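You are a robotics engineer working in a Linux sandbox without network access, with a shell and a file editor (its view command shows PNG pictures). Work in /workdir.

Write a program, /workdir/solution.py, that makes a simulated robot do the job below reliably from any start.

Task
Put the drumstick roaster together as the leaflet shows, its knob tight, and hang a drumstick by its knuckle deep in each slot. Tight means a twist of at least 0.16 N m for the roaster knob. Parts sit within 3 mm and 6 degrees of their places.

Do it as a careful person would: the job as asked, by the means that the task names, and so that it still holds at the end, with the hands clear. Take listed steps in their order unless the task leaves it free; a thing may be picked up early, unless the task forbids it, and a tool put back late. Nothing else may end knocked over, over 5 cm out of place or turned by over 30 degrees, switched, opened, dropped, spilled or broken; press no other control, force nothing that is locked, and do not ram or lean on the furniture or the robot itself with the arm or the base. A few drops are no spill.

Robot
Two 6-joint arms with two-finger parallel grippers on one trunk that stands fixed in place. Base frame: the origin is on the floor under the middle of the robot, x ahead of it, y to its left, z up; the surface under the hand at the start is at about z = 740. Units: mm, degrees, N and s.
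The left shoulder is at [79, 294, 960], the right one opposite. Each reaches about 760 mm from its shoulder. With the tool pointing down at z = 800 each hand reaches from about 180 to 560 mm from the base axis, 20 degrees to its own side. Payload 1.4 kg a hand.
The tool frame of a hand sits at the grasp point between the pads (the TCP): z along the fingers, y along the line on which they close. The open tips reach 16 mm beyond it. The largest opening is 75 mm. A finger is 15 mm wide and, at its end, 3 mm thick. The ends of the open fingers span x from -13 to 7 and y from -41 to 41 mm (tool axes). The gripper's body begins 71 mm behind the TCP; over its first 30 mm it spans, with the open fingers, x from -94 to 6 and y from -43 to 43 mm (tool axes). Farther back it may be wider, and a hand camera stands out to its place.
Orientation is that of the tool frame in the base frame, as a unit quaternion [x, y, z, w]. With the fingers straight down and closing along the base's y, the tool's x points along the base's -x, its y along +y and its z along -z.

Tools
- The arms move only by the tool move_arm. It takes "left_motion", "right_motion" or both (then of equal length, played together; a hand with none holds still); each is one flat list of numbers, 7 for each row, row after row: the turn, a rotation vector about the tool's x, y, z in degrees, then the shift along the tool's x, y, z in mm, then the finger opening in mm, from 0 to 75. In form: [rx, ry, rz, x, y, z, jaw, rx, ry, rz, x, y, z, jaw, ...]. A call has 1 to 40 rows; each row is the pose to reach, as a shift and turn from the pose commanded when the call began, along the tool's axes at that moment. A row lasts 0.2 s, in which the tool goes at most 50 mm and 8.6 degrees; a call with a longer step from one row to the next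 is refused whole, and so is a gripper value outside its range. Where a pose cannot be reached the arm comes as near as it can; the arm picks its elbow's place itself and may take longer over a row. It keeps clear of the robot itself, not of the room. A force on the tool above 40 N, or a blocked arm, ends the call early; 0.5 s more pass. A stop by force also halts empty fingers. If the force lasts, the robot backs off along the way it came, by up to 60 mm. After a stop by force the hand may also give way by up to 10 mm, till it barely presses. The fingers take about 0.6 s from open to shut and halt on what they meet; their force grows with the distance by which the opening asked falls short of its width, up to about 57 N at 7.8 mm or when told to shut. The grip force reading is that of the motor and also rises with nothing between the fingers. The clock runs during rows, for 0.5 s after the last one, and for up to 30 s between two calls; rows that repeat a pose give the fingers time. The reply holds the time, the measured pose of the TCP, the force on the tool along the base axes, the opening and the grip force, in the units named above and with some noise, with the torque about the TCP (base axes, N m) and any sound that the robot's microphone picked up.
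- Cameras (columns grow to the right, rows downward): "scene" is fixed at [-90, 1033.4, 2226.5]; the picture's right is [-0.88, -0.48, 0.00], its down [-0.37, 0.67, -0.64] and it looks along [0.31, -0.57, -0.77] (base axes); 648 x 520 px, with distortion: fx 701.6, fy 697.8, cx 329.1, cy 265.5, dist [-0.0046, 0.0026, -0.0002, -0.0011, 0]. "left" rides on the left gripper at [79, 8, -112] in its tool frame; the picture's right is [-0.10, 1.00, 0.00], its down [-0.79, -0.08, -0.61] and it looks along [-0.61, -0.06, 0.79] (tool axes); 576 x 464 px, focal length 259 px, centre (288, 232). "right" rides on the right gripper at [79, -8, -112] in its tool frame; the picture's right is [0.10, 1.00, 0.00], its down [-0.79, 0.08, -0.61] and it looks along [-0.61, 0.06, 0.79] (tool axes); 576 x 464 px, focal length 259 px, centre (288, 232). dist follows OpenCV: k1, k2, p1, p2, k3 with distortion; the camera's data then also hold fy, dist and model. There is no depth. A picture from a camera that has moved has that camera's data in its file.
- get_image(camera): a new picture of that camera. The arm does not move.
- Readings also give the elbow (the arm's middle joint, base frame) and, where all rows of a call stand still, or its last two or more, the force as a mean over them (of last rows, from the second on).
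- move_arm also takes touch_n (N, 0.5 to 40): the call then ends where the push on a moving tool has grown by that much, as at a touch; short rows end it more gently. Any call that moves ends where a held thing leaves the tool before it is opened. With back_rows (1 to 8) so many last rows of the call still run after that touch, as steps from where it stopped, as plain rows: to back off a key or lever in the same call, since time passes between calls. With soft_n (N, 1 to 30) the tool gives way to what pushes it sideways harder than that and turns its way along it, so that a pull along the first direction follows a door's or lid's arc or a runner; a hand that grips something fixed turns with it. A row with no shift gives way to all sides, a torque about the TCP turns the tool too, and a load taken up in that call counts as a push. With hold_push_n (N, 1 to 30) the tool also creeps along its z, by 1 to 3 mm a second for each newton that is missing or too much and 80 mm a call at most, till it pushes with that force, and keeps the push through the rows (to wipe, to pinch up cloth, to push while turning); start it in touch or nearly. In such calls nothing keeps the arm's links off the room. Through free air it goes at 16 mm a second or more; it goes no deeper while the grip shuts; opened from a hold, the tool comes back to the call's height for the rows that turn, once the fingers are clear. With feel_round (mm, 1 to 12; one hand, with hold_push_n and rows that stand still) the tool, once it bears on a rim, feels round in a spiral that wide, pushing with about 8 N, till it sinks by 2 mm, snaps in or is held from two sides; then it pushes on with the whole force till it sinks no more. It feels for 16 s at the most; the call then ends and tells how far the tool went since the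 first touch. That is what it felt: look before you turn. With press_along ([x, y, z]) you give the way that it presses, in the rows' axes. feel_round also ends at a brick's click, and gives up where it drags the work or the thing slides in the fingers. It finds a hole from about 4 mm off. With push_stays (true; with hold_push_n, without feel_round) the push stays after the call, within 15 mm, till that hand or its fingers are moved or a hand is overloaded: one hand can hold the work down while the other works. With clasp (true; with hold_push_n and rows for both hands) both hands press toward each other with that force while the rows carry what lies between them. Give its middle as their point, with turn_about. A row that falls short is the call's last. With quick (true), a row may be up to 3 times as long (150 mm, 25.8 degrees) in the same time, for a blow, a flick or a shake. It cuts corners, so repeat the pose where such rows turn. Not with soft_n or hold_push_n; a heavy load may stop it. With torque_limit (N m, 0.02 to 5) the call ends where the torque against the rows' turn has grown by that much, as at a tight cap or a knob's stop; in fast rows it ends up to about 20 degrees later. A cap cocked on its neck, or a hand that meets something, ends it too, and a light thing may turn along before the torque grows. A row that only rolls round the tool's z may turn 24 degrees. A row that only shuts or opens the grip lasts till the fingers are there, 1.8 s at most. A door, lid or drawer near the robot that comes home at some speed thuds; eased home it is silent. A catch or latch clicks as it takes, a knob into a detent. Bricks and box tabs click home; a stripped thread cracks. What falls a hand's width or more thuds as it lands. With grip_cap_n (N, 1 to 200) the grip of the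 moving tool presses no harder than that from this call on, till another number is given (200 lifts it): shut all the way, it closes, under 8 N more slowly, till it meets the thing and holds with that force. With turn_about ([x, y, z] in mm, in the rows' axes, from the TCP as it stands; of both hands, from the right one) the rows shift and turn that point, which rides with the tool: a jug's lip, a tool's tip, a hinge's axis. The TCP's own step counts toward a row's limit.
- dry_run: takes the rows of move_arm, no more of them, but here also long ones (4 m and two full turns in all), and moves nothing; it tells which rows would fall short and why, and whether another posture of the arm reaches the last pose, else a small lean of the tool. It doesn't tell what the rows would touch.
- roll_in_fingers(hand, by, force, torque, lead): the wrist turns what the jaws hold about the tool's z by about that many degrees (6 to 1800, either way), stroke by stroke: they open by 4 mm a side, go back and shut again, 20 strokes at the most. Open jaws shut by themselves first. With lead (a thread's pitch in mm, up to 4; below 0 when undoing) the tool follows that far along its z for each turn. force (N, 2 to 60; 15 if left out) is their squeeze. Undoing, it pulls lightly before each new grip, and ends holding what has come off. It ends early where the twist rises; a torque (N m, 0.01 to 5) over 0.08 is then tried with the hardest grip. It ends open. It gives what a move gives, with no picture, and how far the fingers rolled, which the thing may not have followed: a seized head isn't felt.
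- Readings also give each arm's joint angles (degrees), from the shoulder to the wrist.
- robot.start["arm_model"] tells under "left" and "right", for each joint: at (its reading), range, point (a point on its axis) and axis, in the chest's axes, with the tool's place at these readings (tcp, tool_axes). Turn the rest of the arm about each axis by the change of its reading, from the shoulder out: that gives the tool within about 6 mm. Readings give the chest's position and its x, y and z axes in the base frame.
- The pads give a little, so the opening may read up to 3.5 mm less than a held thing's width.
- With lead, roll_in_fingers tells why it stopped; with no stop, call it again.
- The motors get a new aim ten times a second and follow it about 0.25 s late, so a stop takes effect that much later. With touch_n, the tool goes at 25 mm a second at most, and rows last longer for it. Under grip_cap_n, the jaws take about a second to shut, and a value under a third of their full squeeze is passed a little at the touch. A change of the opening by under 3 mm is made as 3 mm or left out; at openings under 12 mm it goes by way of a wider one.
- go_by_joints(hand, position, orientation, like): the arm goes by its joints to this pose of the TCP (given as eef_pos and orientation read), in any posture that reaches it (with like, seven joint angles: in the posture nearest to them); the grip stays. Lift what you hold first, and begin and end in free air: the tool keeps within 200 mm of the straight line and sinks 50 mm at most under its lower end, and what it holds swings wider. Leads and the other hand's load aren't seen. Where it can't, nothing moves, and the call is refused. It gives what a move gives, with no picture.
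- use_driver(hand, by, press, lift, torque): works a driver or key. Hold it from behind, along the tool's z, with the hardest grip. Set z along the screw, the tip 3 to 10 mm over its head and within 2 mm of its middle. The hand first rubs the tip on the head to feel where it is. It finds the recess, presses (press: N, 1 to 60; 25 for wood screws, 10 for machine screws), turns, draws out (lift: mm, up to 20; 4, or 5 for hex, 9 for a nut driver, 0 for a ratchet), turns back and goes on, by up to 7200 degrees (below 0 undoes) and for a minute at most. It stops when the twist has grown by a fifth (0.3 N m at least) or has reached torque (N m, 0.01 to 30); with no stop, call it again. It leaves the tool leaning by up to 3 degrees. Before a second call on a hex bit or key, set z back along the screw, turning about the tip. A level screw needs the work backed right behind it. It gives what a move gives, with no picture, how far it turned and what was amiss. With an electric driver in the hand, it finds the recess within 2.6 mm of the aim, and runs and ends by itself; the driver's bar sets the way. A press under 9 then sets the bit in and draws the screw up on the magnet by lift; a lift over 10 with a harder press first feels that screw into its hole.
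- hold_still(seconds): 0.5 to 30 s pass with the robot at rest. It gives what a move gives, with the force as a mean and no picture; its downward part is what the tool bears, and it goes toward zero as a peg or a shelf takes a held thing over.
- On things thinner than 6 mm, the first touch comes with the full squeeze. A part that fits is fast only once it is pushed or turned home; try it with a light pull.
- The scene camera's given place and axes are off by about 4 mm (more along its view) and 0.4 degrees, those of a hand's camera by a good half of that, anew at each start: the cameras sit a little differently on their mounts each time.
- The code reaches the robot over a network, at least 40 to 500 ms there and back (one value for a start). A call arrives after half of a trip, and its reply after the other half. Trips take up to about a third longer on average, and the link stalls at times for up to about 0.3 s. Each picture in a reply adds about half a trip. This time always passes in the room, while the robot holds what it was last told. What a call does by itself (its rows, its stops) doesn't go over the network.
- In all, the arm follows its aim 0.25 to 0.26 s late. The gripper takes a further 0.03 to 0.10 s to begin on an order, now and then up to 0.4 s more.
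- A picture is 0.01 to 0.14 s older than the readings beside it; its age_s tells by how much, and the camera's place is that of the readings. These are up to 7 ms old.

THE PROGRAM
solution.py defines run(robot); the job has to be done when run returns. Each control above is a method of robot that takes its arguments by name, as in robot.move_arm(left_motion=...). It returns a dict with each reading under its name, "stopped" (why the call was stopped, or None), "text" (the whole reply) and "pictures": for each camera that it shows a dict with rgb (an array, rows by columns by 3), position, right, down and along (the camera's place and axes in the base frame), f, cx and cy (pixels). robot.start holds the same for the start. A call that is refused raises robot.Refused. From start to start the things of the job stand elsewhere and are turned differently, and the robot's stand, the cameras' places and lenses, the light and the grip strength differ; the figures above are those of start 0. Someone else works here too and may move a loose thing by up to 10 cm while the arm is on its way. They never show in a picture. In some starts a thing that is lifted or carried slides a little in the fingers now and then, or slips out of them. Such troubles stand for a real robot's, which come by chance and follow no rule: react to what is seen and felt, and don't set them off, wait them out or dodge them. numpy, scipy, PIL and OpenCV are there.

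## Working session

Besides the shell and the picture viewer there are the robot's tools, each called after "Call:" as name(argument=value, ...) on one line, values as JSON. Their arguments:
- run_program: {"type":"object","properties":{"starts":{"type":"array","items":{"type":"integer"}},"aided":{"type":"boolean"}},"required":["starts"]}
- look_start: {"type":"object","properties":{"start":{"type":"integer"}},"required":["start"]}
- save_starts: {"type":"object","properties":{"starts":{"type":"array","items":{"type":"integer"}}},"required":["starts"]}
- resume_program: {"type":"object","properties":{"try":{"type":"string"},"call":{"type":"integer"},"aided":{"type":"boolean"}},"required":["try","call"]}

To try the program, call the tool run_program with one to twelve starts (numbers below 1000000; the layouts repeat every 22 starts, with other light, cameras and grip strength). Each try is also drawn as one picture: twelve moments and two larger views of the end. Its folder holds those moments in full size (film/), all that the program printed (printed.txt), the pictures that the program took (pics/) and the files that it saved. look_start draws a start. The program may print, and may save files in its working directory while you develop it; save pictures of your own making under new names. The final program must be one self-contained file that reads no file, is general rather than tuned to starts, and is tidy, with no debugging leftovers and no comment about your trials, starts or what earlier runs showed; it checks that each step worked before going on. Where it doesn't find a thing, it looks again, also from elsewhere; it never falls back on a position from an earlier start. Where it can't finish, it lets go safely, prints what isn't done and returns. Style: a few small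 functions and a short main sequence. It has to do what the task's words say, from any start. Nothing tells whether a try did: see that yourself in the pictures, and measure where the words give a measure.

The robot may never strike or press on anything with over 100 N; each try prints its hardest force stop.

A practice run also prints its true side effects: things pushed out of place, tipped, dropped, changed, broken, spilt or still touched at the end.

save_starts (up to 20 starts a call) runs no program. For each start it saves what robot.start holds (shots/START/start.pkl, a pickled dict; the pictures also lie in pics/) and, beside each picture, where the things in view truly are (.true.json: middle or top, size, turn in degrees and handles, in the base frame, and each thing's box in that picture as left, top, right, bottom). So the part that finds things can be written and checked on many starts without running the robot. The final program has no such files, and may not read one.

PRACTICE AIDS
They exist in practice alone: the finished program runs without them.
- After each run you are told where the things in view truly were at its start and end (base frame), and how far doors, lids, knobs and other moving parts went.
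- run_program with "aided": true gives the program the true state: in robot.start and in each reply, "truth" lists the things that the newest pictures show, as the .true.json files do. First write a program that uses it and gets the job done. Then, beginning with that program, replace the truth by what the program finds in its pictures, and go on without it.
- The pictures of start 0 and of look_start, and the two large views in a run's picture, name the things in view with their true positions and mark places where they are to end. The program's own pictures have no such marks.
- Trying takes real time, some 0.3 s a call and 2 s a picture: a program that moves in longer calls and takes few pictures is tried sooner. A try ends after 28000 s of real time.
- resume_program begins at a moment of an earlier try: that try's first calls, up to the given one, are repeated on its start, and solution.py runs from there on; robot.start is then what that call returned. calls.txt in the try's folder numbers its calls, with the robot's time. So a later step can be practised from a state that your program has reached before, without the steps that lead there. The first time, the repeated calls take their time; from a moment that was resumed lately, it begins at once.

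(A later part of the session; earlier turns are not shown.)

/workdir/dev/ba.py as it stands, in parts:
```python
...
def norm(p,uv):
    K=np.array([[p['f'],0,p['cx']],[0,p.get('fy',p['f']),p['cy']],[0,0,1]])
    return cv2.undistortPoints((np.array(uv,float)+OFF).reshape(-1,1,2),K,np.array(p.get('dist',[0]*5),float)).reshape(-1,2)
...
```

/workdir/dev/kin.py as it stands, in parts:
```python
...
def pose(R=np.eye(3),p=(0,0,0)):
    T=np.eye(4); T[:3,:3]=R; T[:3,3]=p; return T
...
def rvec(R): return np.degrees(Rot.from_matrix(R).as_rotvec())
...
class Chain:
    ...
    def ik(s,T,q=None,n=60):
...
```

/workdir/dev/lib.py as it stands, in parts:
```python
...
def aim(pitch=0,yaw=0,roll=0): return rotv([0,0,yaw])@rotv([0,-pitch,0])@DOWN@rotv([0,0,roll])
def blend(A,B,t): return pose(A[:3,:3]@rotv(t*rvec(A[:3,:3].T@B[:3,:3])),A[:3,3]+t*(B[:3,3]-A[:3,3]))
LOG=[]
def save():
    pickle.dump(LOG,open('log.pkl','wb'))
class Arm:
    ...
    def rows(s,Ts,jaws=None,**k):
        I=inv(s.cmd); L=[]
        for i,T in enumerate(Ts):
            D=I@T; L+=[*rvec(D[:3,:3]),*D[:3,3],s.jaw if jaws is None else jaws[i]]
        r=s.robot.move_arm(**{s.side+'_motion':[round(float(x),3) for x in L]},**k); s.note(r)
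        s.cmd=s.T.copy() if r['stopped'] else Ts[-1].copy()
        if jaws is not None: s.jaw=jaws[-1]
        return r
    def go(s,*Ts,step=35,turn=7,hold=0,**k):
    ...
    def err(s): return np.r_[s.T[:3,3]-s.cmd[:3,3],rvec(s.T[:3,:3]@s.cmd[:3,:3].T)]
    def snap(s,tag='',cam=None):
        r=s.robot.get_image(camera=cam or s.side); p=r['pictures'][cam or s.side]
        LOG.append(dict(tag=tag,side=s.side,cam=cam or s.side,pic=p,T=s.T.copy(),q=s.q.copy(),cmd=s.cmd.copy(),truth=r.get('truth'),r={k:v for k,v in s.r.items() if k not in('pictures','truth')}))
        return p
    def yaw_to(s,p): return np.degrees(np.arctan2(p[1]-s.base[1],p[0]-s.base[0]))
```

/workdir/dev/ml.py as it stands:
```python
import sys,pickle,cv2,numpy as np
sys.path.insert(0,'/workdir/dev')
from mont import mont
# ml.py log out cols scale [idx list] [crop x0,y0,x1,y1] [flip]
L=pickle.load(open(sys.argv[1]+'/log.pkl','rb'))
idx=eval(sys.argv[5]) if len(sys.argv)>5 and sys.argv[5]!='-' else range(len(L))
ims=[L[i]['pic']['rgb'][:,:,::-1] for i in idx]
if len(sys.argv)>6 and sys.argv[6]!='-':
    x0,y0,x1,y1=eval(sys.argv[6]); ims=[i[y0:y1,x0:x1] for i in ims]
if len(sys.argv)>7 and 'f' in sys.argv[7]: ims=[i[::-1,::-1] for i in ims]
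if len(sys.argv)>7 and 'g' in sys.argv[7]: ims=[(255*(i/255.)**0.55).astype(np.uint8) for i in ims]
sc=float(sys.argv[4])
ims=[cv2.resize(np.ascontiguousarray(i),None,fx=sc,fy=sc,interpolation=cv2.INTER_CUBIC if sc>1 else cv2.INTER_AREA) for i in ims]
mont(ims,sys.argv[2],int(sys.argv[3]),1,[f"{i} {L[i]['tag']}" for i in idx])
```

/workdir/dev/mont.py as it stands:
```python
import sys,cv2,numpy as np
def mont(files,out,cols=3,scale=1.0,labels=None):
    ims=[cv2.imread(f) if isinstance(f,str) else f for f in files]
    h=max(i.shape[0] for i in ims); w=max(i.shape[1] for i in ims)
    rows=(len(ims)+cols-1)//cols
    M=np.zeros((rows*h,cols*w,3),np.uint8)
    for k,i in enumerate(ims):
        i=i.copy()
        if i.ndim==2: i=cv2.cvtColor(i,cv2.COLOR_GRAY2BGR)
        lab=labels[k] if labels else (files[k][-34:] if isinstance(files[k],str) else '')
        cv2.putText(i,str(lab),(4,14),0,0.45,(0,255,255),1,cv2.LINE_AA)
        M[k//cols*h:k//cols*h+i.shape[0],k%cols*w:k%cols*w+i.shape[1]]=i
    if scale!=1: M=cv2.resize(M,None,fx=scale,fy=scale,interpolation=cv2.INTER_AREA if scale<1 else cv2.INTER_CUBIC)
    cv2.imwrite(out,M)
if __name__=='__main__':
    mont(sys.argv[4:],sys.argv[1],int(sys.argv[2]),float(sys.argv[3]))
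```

View /workdir/viz/m1.png

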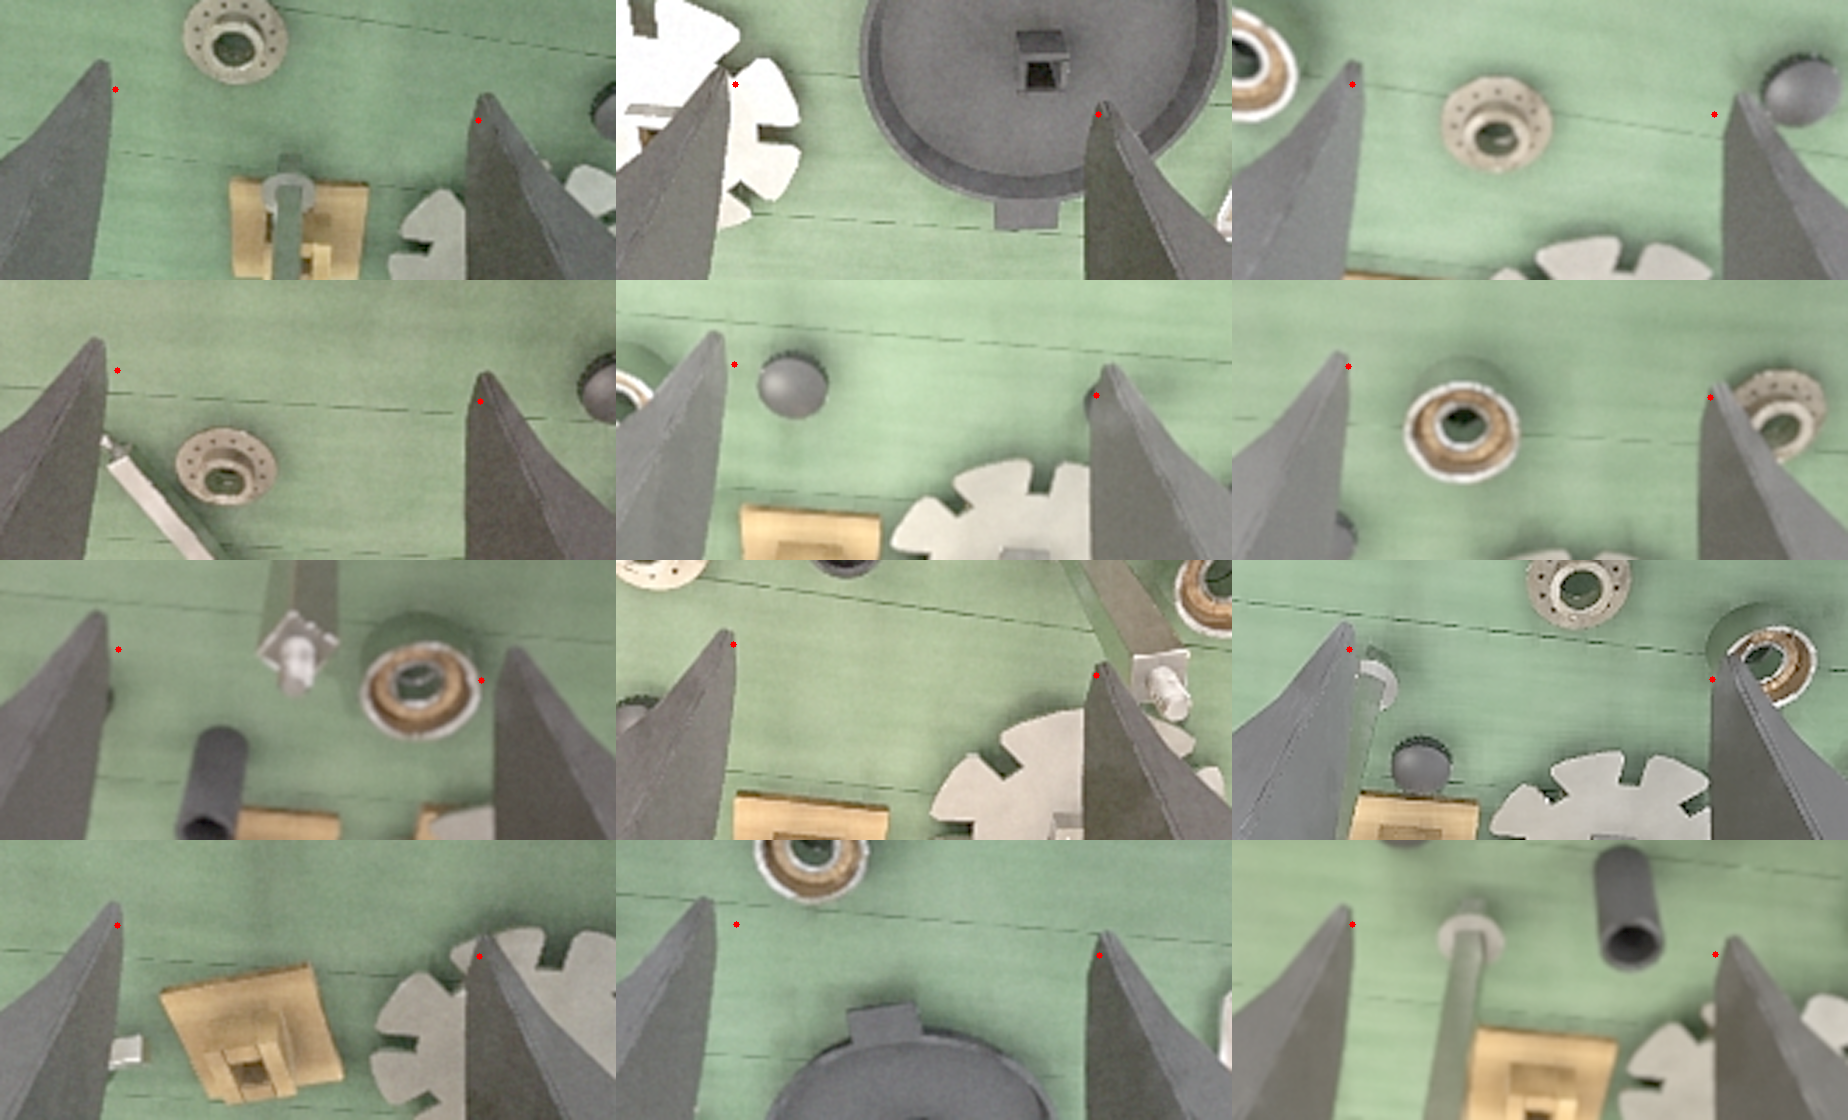

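```bash
cd /workdir && cat > solution.py <<'E'
import sys; sys.path.insert(0,'/workdir/dev')
from lib import *
def feas(a,T,A=None):
    q=a.q; A=a.cmd if A is None else A
    for t in np.linspace(0.1,1,10):
        q,e=a.chain.ik(blend(A,T,t),q)
        if e>0.5 or np.min(np.minimum(q-a.chain.lim[:,0],a.chain.lim[:,1]-q))<3 or q[2]<15: return False
    return True
def run(robot):
    out=open('out.txt','w')
    R,Lf=Arm(robot,'right'),Arm(robot,'left')
    R.snap('scene','scene')
    R.go(pose(aim(40,30),(420,-250,1040)),pose(aim(60,75),(400,-60,1040)),hold=2)
    for T,w in [(pose(aim(90,0),(500,120,1030)),75),(pose(aim(90,0),(500,120,1030)),0),(pose(aim(90,0,90),(500,120,1030)),75),(pose(aim(90,0,90),(500,120,1030)),20),(pose(aim(90,0,-90),(500,120,1030)),75),(pose(aim(90,0,0),(600,120,1060)),75)]:
        print(feas(Lf,T),file=out); Lf.jaw=w
        if feas(Lf,T): Lf.go(T,hold=4); R.snap('gripper'); LOG[-1]['other']=Lf.T.copy(); Lf.snap('left')
    Lf.go(pose(aim(10,40),(250,520,1000)))
    parts=dict(pan=(536,16,776),cup=(365,111,772),tube=(362,-116,810),knob=(421,-210,766),wheel=(550,-230,770),lid=(415,-439,761),post=(503,-395,921))
    for n,p in parts.items():
        k=0
        for pitch,dy in [(0,0),(15,0),(30,0),(40,-30),(40,30),(20,50),(20,-50),(55,0),(75,0)]:
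            if n in('lid',) and pitch>20: continue
            if n!='post' and pitch>45 and n not in ('pan','cup'): continue
            Rm=aim(pitch,R.yaw_to(p)+dy); T=pose(Rm,np.array(p)+[0,0,8]+Rm@[-14,0,-26])
            if pitch>50: T[2,3]+=45 if n!='post' else 0
            up=T.copy(); up[2,3]=max(975,T[2,3]); cur=R.cmd.copy(); cur[2,3]=max(975,cur[2,3])
            if not(feas(R,cur) and feas(R,up,cur) and feas(R,T,up)): print('no',n,pitch,dy,file=out); continue
            R.go(cur,up,T,hold=3); R.snap(f'{n} {pitch} {dy}'); print(n,pitch,dy,R.err(),file=out)
    save()
E
```

```text
(no output)
```

Call:
run_program(starts=[0])

```text
start 0: the program ran to its end; ended at 193 s after 93 calls; force stops 0; side effects: none; picture: runs/007_start0/film.png
truly, at the start (base frame, mm): roaster pan middle [536.0, 16.0, 758.0], turned -94.0 degrees; roaster post middle [503.0, -395.0, 830.0], turned 95.0 degrees; smoke cup middle [365.0, 111.0, 756.0], turned 54.0 degrees; smoke cup lid middle [415.0, -439.0, 750.0], turned 142.0 degrees; spacer tube middle [362.0, -116.0, 775.0], turned -149.0 degrees; slotted wheel middle [550.0, -230.0, 761.0], turned -90.0 degrees; chicken drumstick middle [443.0, 401.0, 762.0], turned 163.0 degrees; chicken drumstick middle [509.0, 407.0, 762.0], turned -14.0 degrees; chicken drumstick middle [576.0, 413.0, 762.0], turned 159.0 degrees; chicken drumstick middle [643.0, 418.0, 762.0], turned -14.0 degrees; chicken drumstick middle [455.0, 259.0, 762.0], turned 164.0 degrees; chicken drumstick middle [522.0, 265.0, 762.0], turned -20.0 degrees; chicken drumstick middle [589.0, 271.0, 762.0], turned 167.0 degrees; chicken drumstick middle [655.0, 277.0, 762.0], turned -18.0 degrees; roaster knob middle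 [421.0, -210.0, 753.0], turned -64.0 degrees; sheet pan middle [549.0, 339.0, 746.0], turned -85.0 degrees
truly, at the end (base frame, mm): roaster pan middle [536.0, 16.0, 758.0], turned -94.0 degrees; roaster post middle [621.0, -383.0, 774.0], turned 97.0 degrees; smoke cup middle [365.0, 111.0, 756.0], turned 54.0 degrees; smoke cup lid middle [415.0, -439.0, 750.0], turned 142.0 degrees; spacer tube middle [362.0, -116.0, 775.0], turned -149.0 degrees; slotted wheel middle [550.0, -230.0, 761.0], turned -90.0 degrees; chicken drumstick middle [443.0, 401.0, 762.0], turned 163.0 degrees; chicken drumstick middle [509.0, 407.0, 762.0], turned -14.0 degrees; chicken drumstick middle [576.0, 413.0, 762.0], turned 159.0 degrees; chicken drumstick middle [643.0, 418.0, 762.0], turned -14.0 degrees; chicken drumstick middle [455.0, 259.0, 762.0], turned 164.0 degrees; chicken drumstick middle [522.0, 265.0, 762.0], turned -20.0 degrees; chicken drumstick middle [589.0, 271.0, 762.0], turned 167.0 degrees; chicken drumstick middle [655.0, 277.0, 762.0], turned -18.0 degrees; roaster knob middle [421.0, -210.0, 753.0], turned -64.0 degrees; post holder middle [563.0, -381.0, 759.0], turned -83.0 degrees
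```

```bash
cd /workdir; cat runs/007_start0/out.txt | cut -c1-70 | paste - - | head -40; python3 dev/ml.py runs/007_start0 viz/m1.png 3 1.1 "[1,3,5,7,9,11]" 0,0,576,330 fg
```

```text
True	True
True	True
True	True
no pan 0 0	no pan 15 0
no pan 30 0	pan 40 -30 [ 1.48  0.77  7.28  0.38 -0.48  0.45]
pan 40 30 [ 0.76  0.96  7.58 -0.04 -0.43 -0.37]	no pan 20 50
no pan 20 -50	pan 55 0 [ 1.75 -0.26  6.82  0.28 -0.35  0.33]
pan 75 0 [ 1.6   1.19  7.75  0.36 -0.55 -0.02]	no cup 0 0
no cup 15 0	cup 30 0 [ 2.22  1.    5.98  0.28 -0.64 -0.01]
cup 40 -30 [ 1.29  2.98  6.88  0.55 -0.27  0.2 ]	cup 40 30 [-0.01  2.65  8.28  0.41 -0.53 -0.08]
no cup 20 50	no cup 20 -50
cup 55 0 [ 1.91  2.35  7.02  0.11 -0.49  0.12]	cup 75 0 [ 1.01  2.36  4.85  0.46 -0.23 -0.16]
tube 0 0 [ 1.24  0.92  5.6   0.34 -0.38 -0.14]	tube 15 0 [ 2.6   1.37  4.46  0.28 -0.21 -0.06]
tube 30 0 [ 0.65  0.26  4.18  0.55 -0.2   0.02]	tube 40 -30 [ 0.79  0.54  4.18  0.36 -0.24 -0.  ]
tube 40 30 [ 0.17  0.35  5.28  0.12 -0.42 -0.25]	tube 20 50 [ 2.16  1.69  4.88  0.49 -0.34 -0.39]
tube 20 -50 [ 2.56  1.66  3.78  0.38 -0.61  0.03]	no knob 0 0
knob 15 0 [ 3.91  0.86  5.06 -0.08 -0.99 -0.12]	knob 30 0 [ 1.85  1.41  4.08  0.12 -0.35 -0.07]
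knob 40 -30 [ 2.16  2.05  5.38  0.06 -0.28  0.26]	knob 40 30 [ 0.51 -0.44  2.78 -0.16 -0.48 -0.54]
knob 20 50 [ 1.63  1.87  4.28  0.34 -0.69 -0.26]	knob 20 -50 [ 1.55  0.01  5.18  0.37 -0.23 -0.02]
no wheel 0 0	no wheel 15 0
wheel 30 0 [ 1.87  0.12  8.38 -0.16 -0.81 -0.23]	wheel 40 -30 [ 3.16  0.17  5.18  0.02 -0.49  0.33]
wheel 40 30 [ 2.91  1.7   6.68 -0.21 -0.39 -0.37]	no wheel 20 50
no wheel 20 -50	no lid 0 0
lid 15 0 [ 1.97  1.68  6.46  0.24 -0.6   0.16]	lid 20 50 [ 4.26 -1.64  6.78 -0.55 -0.58 -0.06]
lid 20 -50 [ 2.74 -0.86  6.58 -0.16 -0.43  0.22]	no post 0 0
post 15 0 [ 1.46 -1.88  4.86 -0.22 -0.13 -0.44]	post 30 0 [ 1.46 -1.08 -1.52  0.16  0.62 -0.23]
post 40 -30 [ 0.84 -0.41 -1.32  0.2   0.53  0.35]	post 40 30 [ 1.3   0.64  5.78 -0.22 -0.28 -0.36]
post 20 50 [ 0.64  0.28  4.08  0.17 -0.52 -0.21]	post 20 -50 [-0.09 -0.43  0.38  0.18 -0.    0.13]
post 55 0 [ 1.17  0.52  4.42 -0.18 -0.22 -0.27]	post 75 0 [ 2.51  0.49  4.95 -0.07 -0.37  0.07]
```

View /workdir/viz/m1.png

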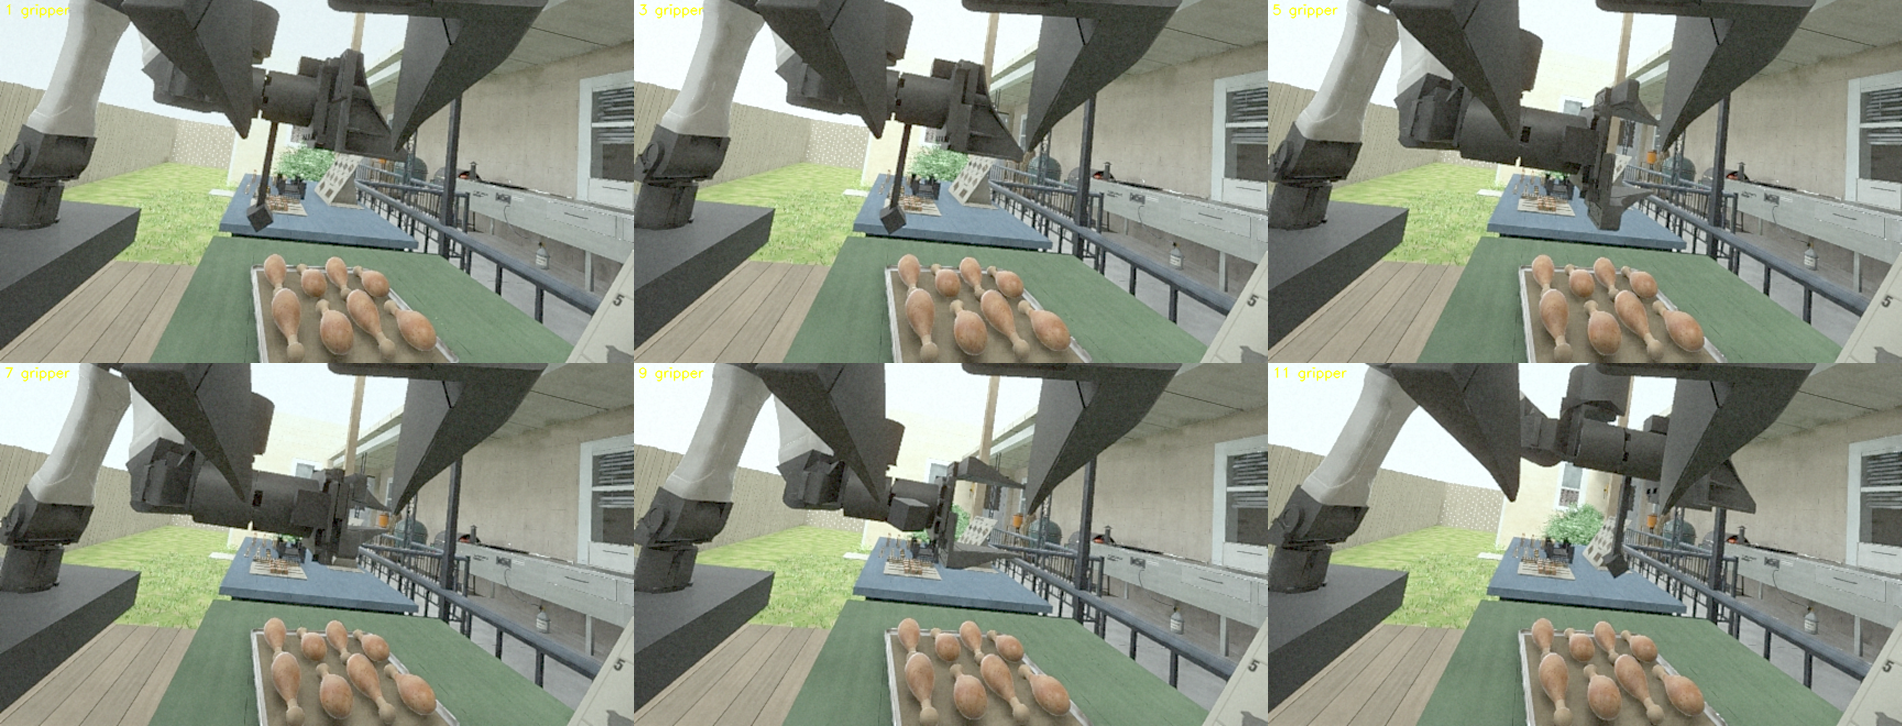

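```bash
cd /workdir && python3 - <<'E'
import pickle
L=pickle.load(open('runs/007_start0/log.pkl','rb')); print([(i,l['tag']) for i,l in enumerate(L)][12:])
E
python3 dev/ml.py runs/007_start0 viz/m1.png 4 1.9 "[13,15,16,17,20,21,22,25,28,30,32,35]" 168,60,418,280 fg
```

```text
[(12, 'left'), (13, 'pan 40 -30'), (14, 'pan 40 30'), (15, 'pan 55 0'), (16, 'pan 75 0'), (17, 'cup 30 0'), (18, 'cup 40 -30'), (19, 'cup 40 30'), (20, 'cup 55 0'), (21, 'cup 75 0'), (22, 'tube 0 0'), (23, 'tube 15 0'), (24, 'tube 30 0'), (25, 'tube 40 -30'), (26, 'tube 40 30'), (27, 'tube 20 50'), (28, 'tube 20 -50'), (29, 'knob 15 0'), (30, 'knob 30 0'), (31, 'knob 40 -30'), (32, 'knob 40 30'), (33, 'knob 20 50'), (34, 'knob 20 -50'), (35, 'wheel 30 0'), (36, 'wheel 40 -30'), (37, 'wheel 40 30'), (38, 'lid 15 0'), (39, 'lid 20 50'), (40, 'lid 20 -50'), (41, 'post 15 0'), (42, 'post 30 0'), (43, 'post 40 -30'), (44, 'post 40 30'), (45, 'post 20 50'), (46, 'post 20 -50'), (47, 'post 55 0'), (48, 'post 75 0')]
```

View /workdir/viz/m1.png

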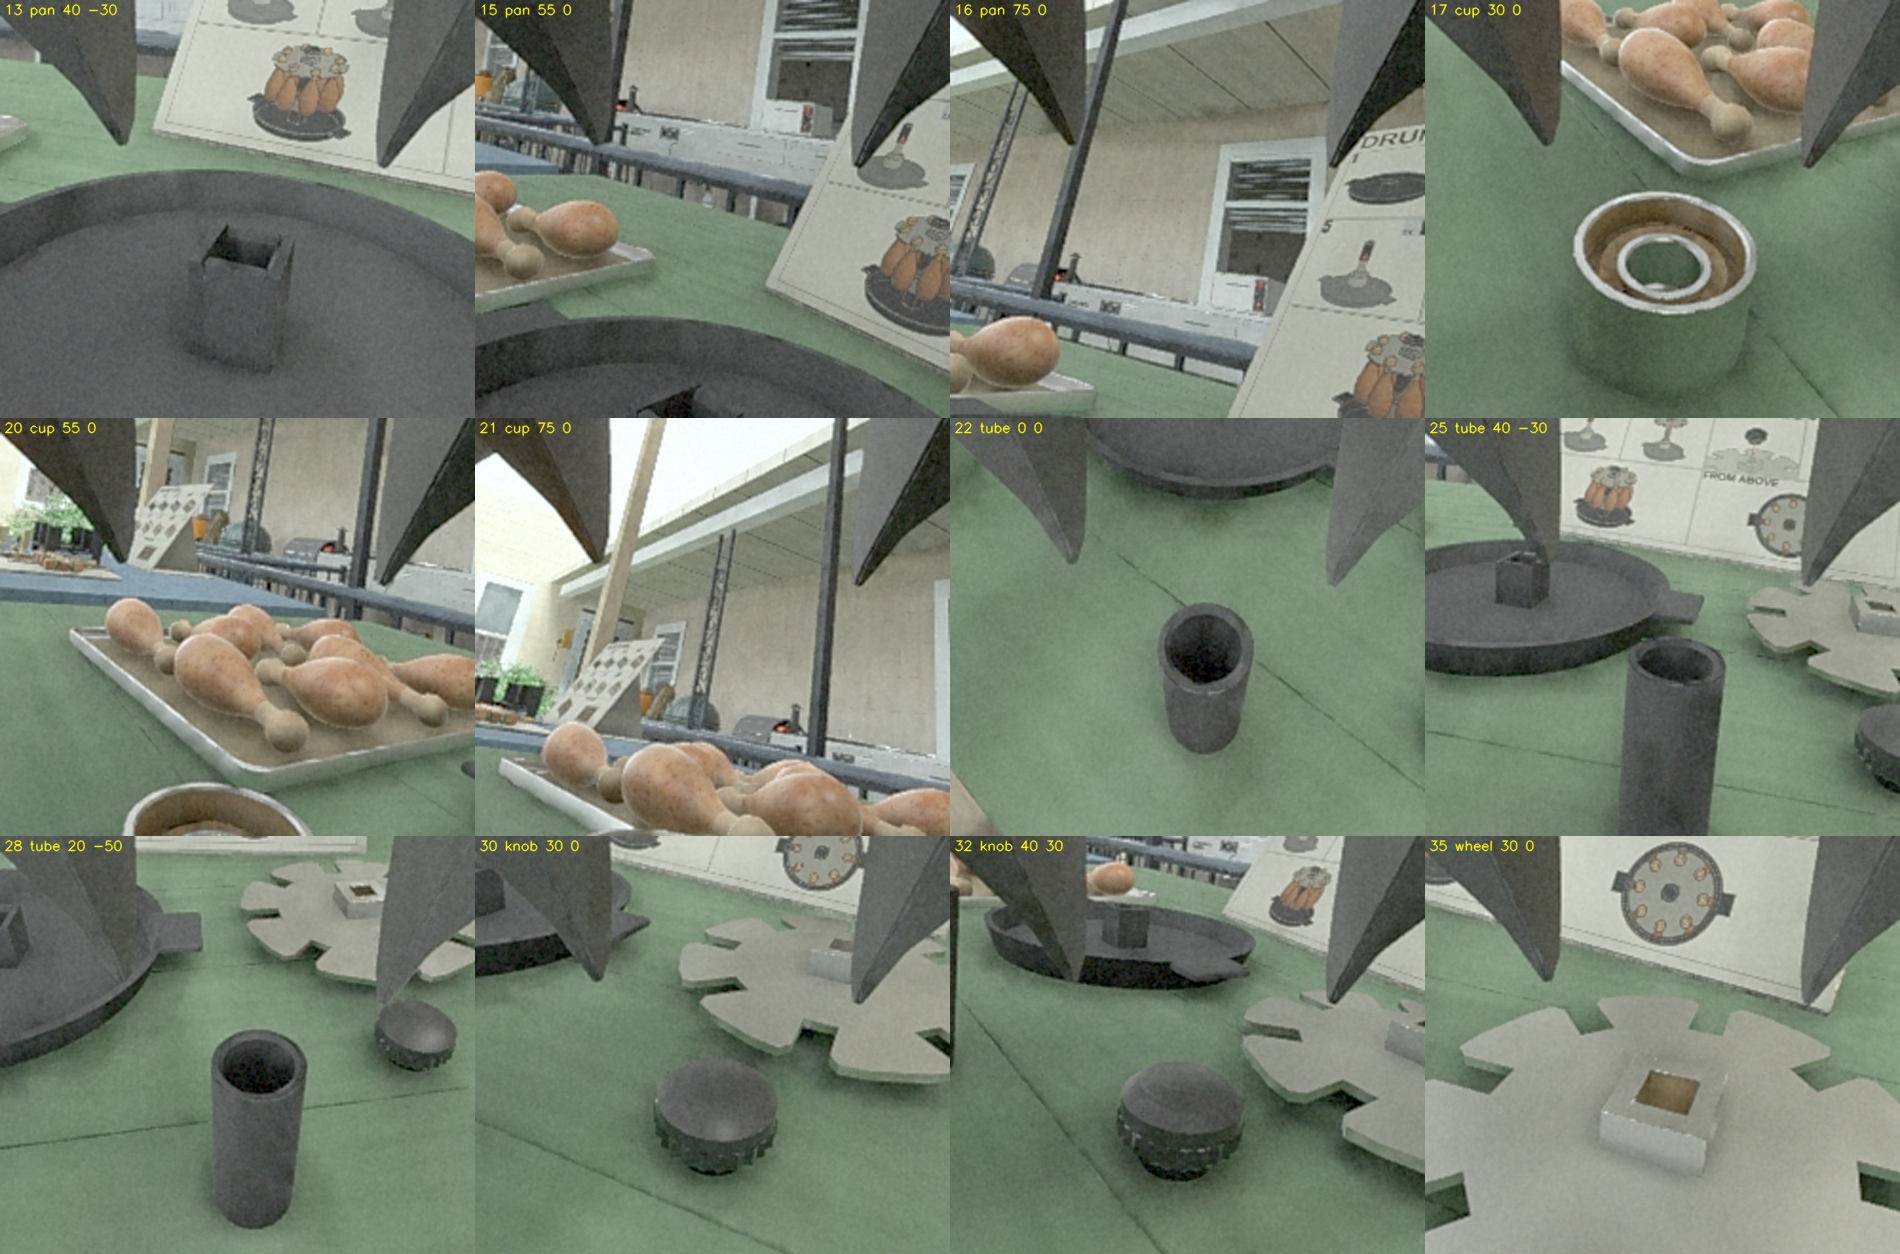

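```bash
cd /workdir && python3 - <<'E'
import pickle,cv2,numpy as np,sys
sys.path.insert(0,'dev')
from mont import mont
L=pickle.load(open('runs/007_start0/log.pkl','rb')); K=pickle.load(open('runs/006_start0/log.pkl','rb'))
def c(l,x,y,w=130,s=3.6):
    im=l['pic']['rgb'][:,:,::-1]; x=int(np.clip(x-w/2,0,576-w)); y=int(np.clip(y-w/2,0,464-w))
    return cv2.resize(np.ascontiguousarray((255*(im[y:y+w,x:x+w]/255.)**.6).astype(np.uint8)[::-1,::-1]),None,fx=s,fy=s,interpolation=cv2.INTER_CUBIC)
mont([c(L[38],290,130),c(L[39],290,130),c(L[14],290,130),c(L[36],290,140),c(K[2],520,110),c(K[3],130,50),c(K[4],80,100),c(K[9],270,140)],'viz/m1.png',4)
E
python3 dev/ba.py runs/007_start0 | tail -3
```

```text
44 right 667 [-18.  16.  95.  34.  68. -29.] cam [-0.5 -3.2 -1.2 -1.7 -2.   3.1] tcp [-2.   2.5  1.7] rot in tool [-0.3 -1.4 -3.8]
46 right 19 [-11.  37.  60.  70. 105.  49.] cam [-2.5  1.4  2.8  1.5 -0.5  1.5] tcp [0.6 5.1 0.8] rot in tool [-1.6  1.1 -1. ]
48 right 521 [-12.   1. 144. -41.  90.   0.] cam [-4.4 -1.9  1.2 -3.2 -0.6  1.6] tcp [-4.5  4.5  3.3] rot in tool [-0.8 -1.2 -3.3]
```

View /workdir/viz/m1.png

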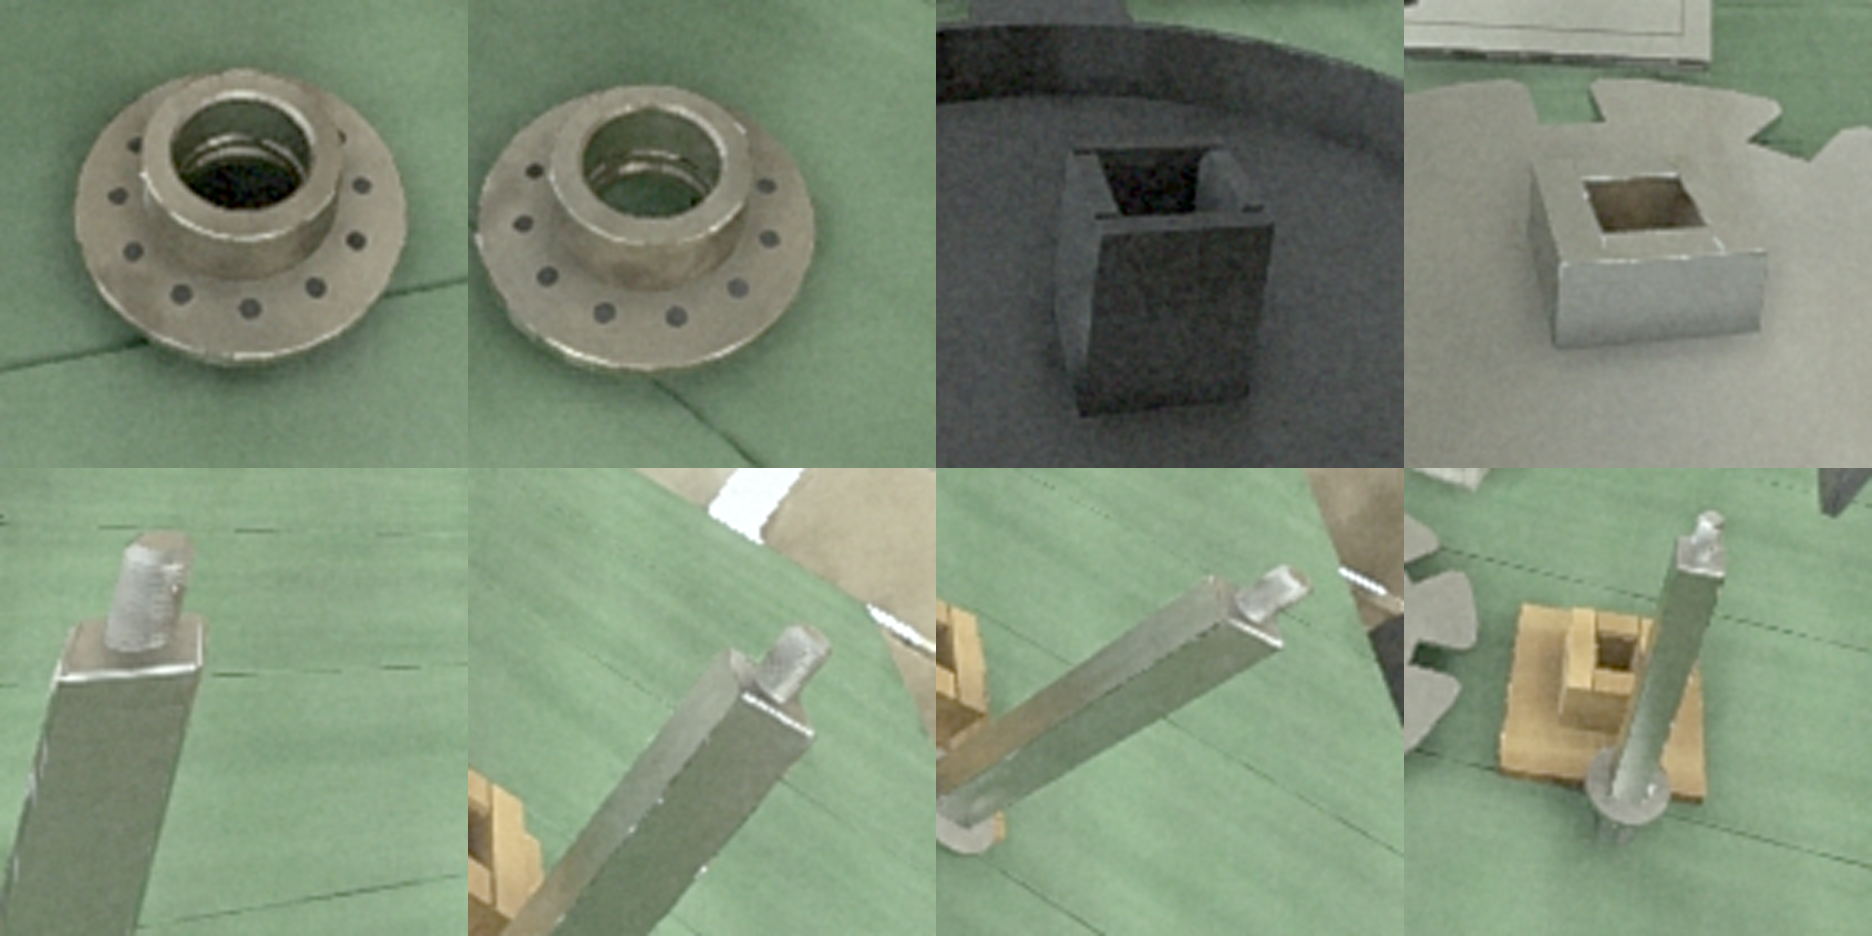

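```bash
cd /workdir && cat > solution.py <<'E'
import sys; sys.path.insert(0,'/workdir/dev')
from lib import *
def sh(T,d): return pose(T[:3,:3],T[:3,3]+d)
def run(robot):
    out=open('out.txt','w')
    a=Arm(robot,'right')
    T=pose(aim(45,25),(500,-80,960)); a.go(pose(aim(20,0),(380,-280,1030)),T,hold=2)
    print('arr',a.err(),file=out)
    for k in range(3): a.go(T); print('wait',a.err(),a.F,file=out)
    for ax in range(3):
        P=[]
        for s in [1,2,3,4,6,8,7,6,5,4,3,2,1,0,-1,-2,-3,-4,-6,-5,-4,-3,-2,-1,0]:
            d=np.zeros(3); d[ax]=s; a.go(sh(T,d)); P.append(np.r_[s,a.T[:3,3]-T[:3,3],a.F[ax]])
        print('axis',ax,file=out); print(np.array(P).T.round(1),file=out)
    rng=np.random.default_rng(0)
    for mode in ('plain','dither','iter'):
        for k in range(5):
            a.go(sh(T,rng.normal(size=3)*20)); a.go(T,hold=1)
            if mode=='dither':
                a.rows([sh(T,np.array([np.cos(i*1.6),np.sin(i*1.6),np.cos(i*2.3)])*7*(1-i/12)) for i in range(13)])
            if mode=='iter':
                E=[]
                for i in range(6):
                    e=T[:3,3]-a.T[:3,3]; E.append(np.linalg.norm(e).round(1)); a.go(pose(T[:3,:3]@a.T[:3,:3].T@a.cmd[:3,:3],a.cmd[:3,3]+e))
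                print(np.array(E),end=' ',file=out)
            print(mode,np.r_[a.T[:3,3]-T[:3,3],rvec(a.T[:3,:3]@T[:3,:3].T)],file=out)
    T=pose(aim(20,10),(340,-260,790)); a.jaw=0; a.go(pose(aim(20,10),(340,-260,960)),T,hold=2)
    P=[]
    for z in list(range(766,730,-3))+list(range(733,770,4)):
        r=a.go(pose(T[:3,:3],(340,-260,z))); P.append(np.r_[z,a.T[:3,3],a.F])
        if r['stopped']: break
    print(np.array(P).T.round(1),file=out)
    a.go(T); r=a.go(sh(T,[0,0,-60]),touch_n=4); print(r['stopped'],a.T[:3,3],a.F,file=out)
    print([l for l in r['text'].split('\n') if not l.startswith(('left','right_'))],file=out)
    a.go(a.cmd); print(a.T[:3,3],a.F,file=out); a.go(sh(a.cmd,[0,0,30])); print(a.err(),file=out)
E
```

```text
(no output)
```

Call:
run_program(starts=[0])

```text
start 0: the program ran to its end; ended at 162 s after 171 calls; force stops 0; side effects: none; picture: runs/008_start0/film.png
truly, at the start (base frame, mm): roaster pan middle [536.0, 16.0, 758.0], turned -94.0 degrees; roaster post middle [503.0, -395.0, 830.0], turned 95.0 degrees; smoke cup middle [365.0, 111.0, 756.0], turned 54.0 degrees; smoke cup lid middle [415.0, -439.0, 750.0], turned 142.0 degrees; spacer tube middle [362.0, -116.0, 775.0], turned -149.0 degrees; slotted wheel middle [550.0, -230.0, 761.0], turned -90.0 degrees; chicken drumstick middle [443.0, 401.0, 762.0], turned 163.0 degrees; chicken drumstick middle [509.0, 407.0, 762.0], turned -14.0 degrees; chicken drumstick middle [576.0, 413.0, 762.0], turned 159.0 degrees; chicken drumstick middle [643.0, 418.0, 762.0], turned -14.0 degrees; chicken drumstick middle [455.0, 259.0, 762.0], turned 164.0 degrees; chicken drumstick middle [522.0, 265.0, 762.0], turned -20.0 degrees; chicken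 drumstick middle [589.0, 271.0, 762.0], turned 167.0 degrees; chicken drumstick middle [655.0, 277.0, 762.0], turned -18.0 degrees; roaster knob middle [421.0, -210.0, 753.0], turned -64.0 degrees; sheet pan middle [549.0, 339.0, 746.0], turned -85.0 degrees
truly, at the end (base frame, mm): roaster pan middle [536.0, 16.0, 758.0], turned -94.0 degrees; roaster post middle [503.0, -395.0, 830.0], turned 95.0 degrees; smoke cup middle [365.0, 111.0, 756.0], turned 54.0 degrees; smoke cup lid middle [415.0, -439.0, 750.0], turned 142.0 degrees; spacer tube middle [362.0, -116.0, 775.0], turned -149.0 degrees; slotted wheel middle [550.0, -230.0, 761.0], turned -90.0 degrees; chicken drumstick middle [443.0, 401.0, 762.0], turned 163.0 degrees; chicken drumstick middle [509.0, 407.0, 762.0], turned -14.0 degrees; chicken drumstick middle [576.0, 413.0, 762.0], turned 159.0 degrees; chicken drumstick middle [643.0, 418.0, 762.0], turned -14.0 degrees; chicken drumstick middle [455.0, 259.0, 762.0], turned 164.0 degrees; chicken drumstick middle [522.0, 265.0, 762.0], turned -20.0 degrees; chicken drumstick middle [589.0, 271.0, 762.0], turned 167.0 degrees; chicken drumstick middle [655.0, 277.0, 762.0], turned -18.0 degrees; roaster knob middle [421.0, -210.0, 753.0], turned -64.0 degrees; wheel rest middle [550.0, -230.0, 746.0], turned -90.0 degrees
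stopped stopped in row 2 (right hand): the force on the tool changed by as much as was asked; the commanded pose now lies on the row's line, as far along as the tool got
```

```bash
cd /workdir; cat $(ls -d runs/* | tail -1)/out.txt
```

```text
arr [-2.7  -2.3   0.6  -0.1   0.46 -0.25]
wait [-2.7  -2.3   0.6  -0.1   0.46 -0.25] [-1.1  0.  -0.6]
wait [-2.7  -2.2   0.7  -0.1   0.46 -0.25] [ 0.4  0.2 -0.7]
wait [-2.7  -2.2   0.7  -0.1   0.46 -0.25] [ 0.3 -0.4 -0.9]
axis 0
[[ 1.   2.   3.   4.   6.   8.   7.   6.   5.   4.   3.   2.   1.   0.  -1.  -2.  -3.  -4.  -6.  -5.  -4.  -3.  -2.  -1.   0. ]
 [-1.3 -1.3 -0.8  0.3  2.   3.4  3.4  3.3  2.9  2.9  2.7  2.6  1.9  1.2  0.  -0.1 -1.4 -3.  -5.6 -5.4 -5.3 -5.2 -5.2 -4.4 -3.5]
 [-2.1 -2.1 -2.  -1.7 -1.8 -1.4 -1.4 -1.1 -0.5 -0.5 -0.3  0.1 -0.3 -0.5 -0.8 -0.8 -0.6 -0.5 -0.5 -0.7 -0.8 -0.8 -0.8 -1.4 -1.1]
 [ 0.5  0.6 -0.2 -0.8  0.2 -0.8 -0.7 -0.7 -0.6 -0.6 -0.5 -0.6 -2.2 -3.1 -5.  -5.1 -5.1 -6.4 -5.3 -5.3 -5.4 -5.3 -5.3 -4.6 -3.4]
 [-2.3 -1.5 -1.6  0.1 -1.  -1.3 -1.5 -0.7 -0.1 -0.6 -0.2  1.1  0.5  1.1  1.2  1.3  2.   1.8  1.6  1.1  0.6 -0.7 -0.4 -0.9 -0.7]]
axis 1
[[ 1.   2.   3.   4.   6.   8.   7.   6.   5.   4.   3.   2.   1.   0.  -1.  -2.  -3.  -4.  -6.  -5.  -4.  -3.  -2.  -1.   0. ]
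 [-3.3 -2.3 -2.5 -0.6 -0.8 -1.5 -1.3 -1.2 -0.7 -0.7 -0.5 -0.4  0.2  0.6  1.   1.3  1.7  1.3  1.2  1.1  1.   0.9  0.5  0.3  0.3]
 [ 0.4  0.7  1.1  2.2  4.5  6.3  6.   5.9  4.8  4.8  4.3  3.6  2.6  1.9  1.2  0.2 -0.7 -1.6 -3.3 -3.1 -2.9 -2.8 -2.3 -1.9 -1.7]
 [-2.2 -0.7 -0.6  1.6  0.9  0.9  0.9  1.   1.3  1.1  1.1  1.1  1.   1.   0.9  1.1  0.7 -0.1 -1.4 -1.6 -1.6 -1.6 -1.7 -1.7 -1.6]
 [-0.3 -1.2 -0.6 -1.3 -1.3 -0.4 -0.2 -1.3 -0.3  0.  -0.4  0.1  0.3  0.7  1.2  0.5  1.2  0.8  0.2  0.8  0.1  0.4  0.7  0.1  0. ]]
axis 2
[[ 1.   2.   3.   4.   6.   8.   7.   6.   5.   4.   3.   2.   1.   0.  -1.  -2.  -3.  -4.  -6.  -5.  -4.  -3.  -2.  -1.   0. ]
 [ 0.3  0.3  0.2 -0.4 -0.5 -0.5 -0.5 -0.3 -0.2 -0.3 -0.2  0.   0.5  0.8  0.7  0.7 -0.5 -0.1  0.4  0.   0.2 -0.1  0.1  0.   0.1]
 [-1.6 -1.5 -1.5 -0.6 -0.9 -0.5 -0.5 -0.7 -0.9 -0.8 -0.4 -0.1  0.2 -0.4 -0.3 -0.4 -0.6 -0.1 -0.1 -0.2 -0.5 -0.1 -0.4 -0.2 -0.3]
 [-1.5 -1.4 -1.4 -1.   0.7  1.5  1.5  1.5  1.5  1.5  1.6  1.8  2.2  1.1  1.2  0.1 -2.7 -2.4 -3.3 -3.7 -3.7 -3.6 -3.6 -3.6 -3.1]
 [-0.1 -0.7 -0.7 -0.8 -0.3 -1.  -0.9 -0.9 -0.1  0.1 -0.1  0.  -0.1  0.8  0.3  1.1  1.3  0.7  0.8  0.6 -0.3  1.1  1.3  0.  -0.1]]
plain [ 1.1  -0.2   1.6  -0.16 -0.08  0.17]
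plain [ 1.1  -2.5   0.6  -0.25  0.01  0.03]
plain [ 0.9   2.1  -1.9  -0.19  0.03  0.18]
plain [-1.8   0.1   1.1   0.1  -0.39  0.  ]
plain [-1.6   1.    0.5  -0.04 -0.31 -0.28]
dither [-0.4   0.   -2.2  -0.24  0.28  0.18]
dither [ 0.   -0.1  -2.   -0.3   0.26  0.03]
dither [-0.5  -1.2  -2.3  -0.26  0.27 -0.07]
dither [ 0.5   0.   -1.1  -0.3   0.26  0.03]
dither [-0.4  -0.3  -2.8  -0.3   0.26  0.03]
[5.3 1.1 1.2 1.5 2.  1.9] iter [ 0.1  -1.1  -0.8  -0.32  0.04 -0.13]
[8.6 2.  1.9 1.6 1.4 1.2] iter [-0.7   0.    1.    0.07 -0.03 -0.1 ]
[3.5 2.5 1.  1.1 1.1 0.9] iter [ 0.    1.2  -1.5  -0.08 -0.06 -0.04]
[7.7 2.1 0.9 0.8 0.8 1. ] iter [-0.5   0.2   1.1   0.13 -0.01  0.05]
[5.5 0.7 0.4 0.4 0.3 0.5] iter [-1.   -1.1  -0.5   0.05  0.34  0.06]
[[ 766.   763.   760.   757.   754.   751.   748.   745.   742.   739.   736.   733.   733.   737.   741.   745.   749.   753.   757.   761.   765.   769. ]
 [ 340.8  341.   341.6  342.5  342.9  343.3  343.3  343.4  343.4  343.4  343.3  343.3  343.3  343.3  343.3  343.3  343.4  343.4  341.9  339.6  337.8  337.1]
 [-259.2 -260.1 -260.  -259.1 -259.5 -259.6 -259.6 -259.8 -259.8 -259.8 -260.  -260.  -260.  -259.9 -259.9 -260.  -259.9 -259.8 -259.8 -260.2 -260.  -260.9]
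 [ 767.9  764.4  761.1  758.8  755.9  754.4  754.3  754.2  754.   753.9  753.8  753.7  753.7  753.8  754.   754.2  754.4  754.6  754.8  758.5  762.4  765.7]
 [   0.2    0.4   -0.2    0.     0.2   -1.1   -1.7   -2.6   -5.4   -6.    -8.   -10.2  -10.6   -8.8   -5.9   -3.8   -2.4    1.4    0.6    1.     1.2   -0.4]
 [   0.9    0.5    0.2   -0.1    0.5   -0.8    0.    -0.2   -0.5   -0.8   -0.5   -1.1   -0.5   -1.2   -0.9   -0.3    0.4   -0.5    0.1    0.3   -0.6    0.1]
 [   1.2    1.4    1.5    1.5    1.3    3.9    7.    13.1   17.6   20.9   26.4   30.3   30.5   26.9   22.1   14.9    8.4    1.9   -2.5   -1.1   -2.4   -0.9]]
stopped in row 2 (right hand): the force on the tool changed by as much as was asked; the commanded pose now lies on the row's line, as far along as the tool got [ 341.3 -259.4  754.6] [0.  0.8 1. ]
['time: 160.0', "right joints allow a turn about the tool's z of: [120.0, -120.0]", 'chest position: [0.0, 0.0, 960.0]', 'chest axes: [[1.0, 0.0, 0.0], [0.0, 1.0, 0.0], [0.0, 0.0, 1.0]]', "stopped in row 2 (right hand): the force on the tool changed by as much as was asked; the commanded pose now lies on the row's line, as far along as the tool got"]
[ 341.3 -259.7  754.6] [0.5 0.7 0. ]
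[-3.6  -0.4  -3.4   0.03  0.7   0.13]
```

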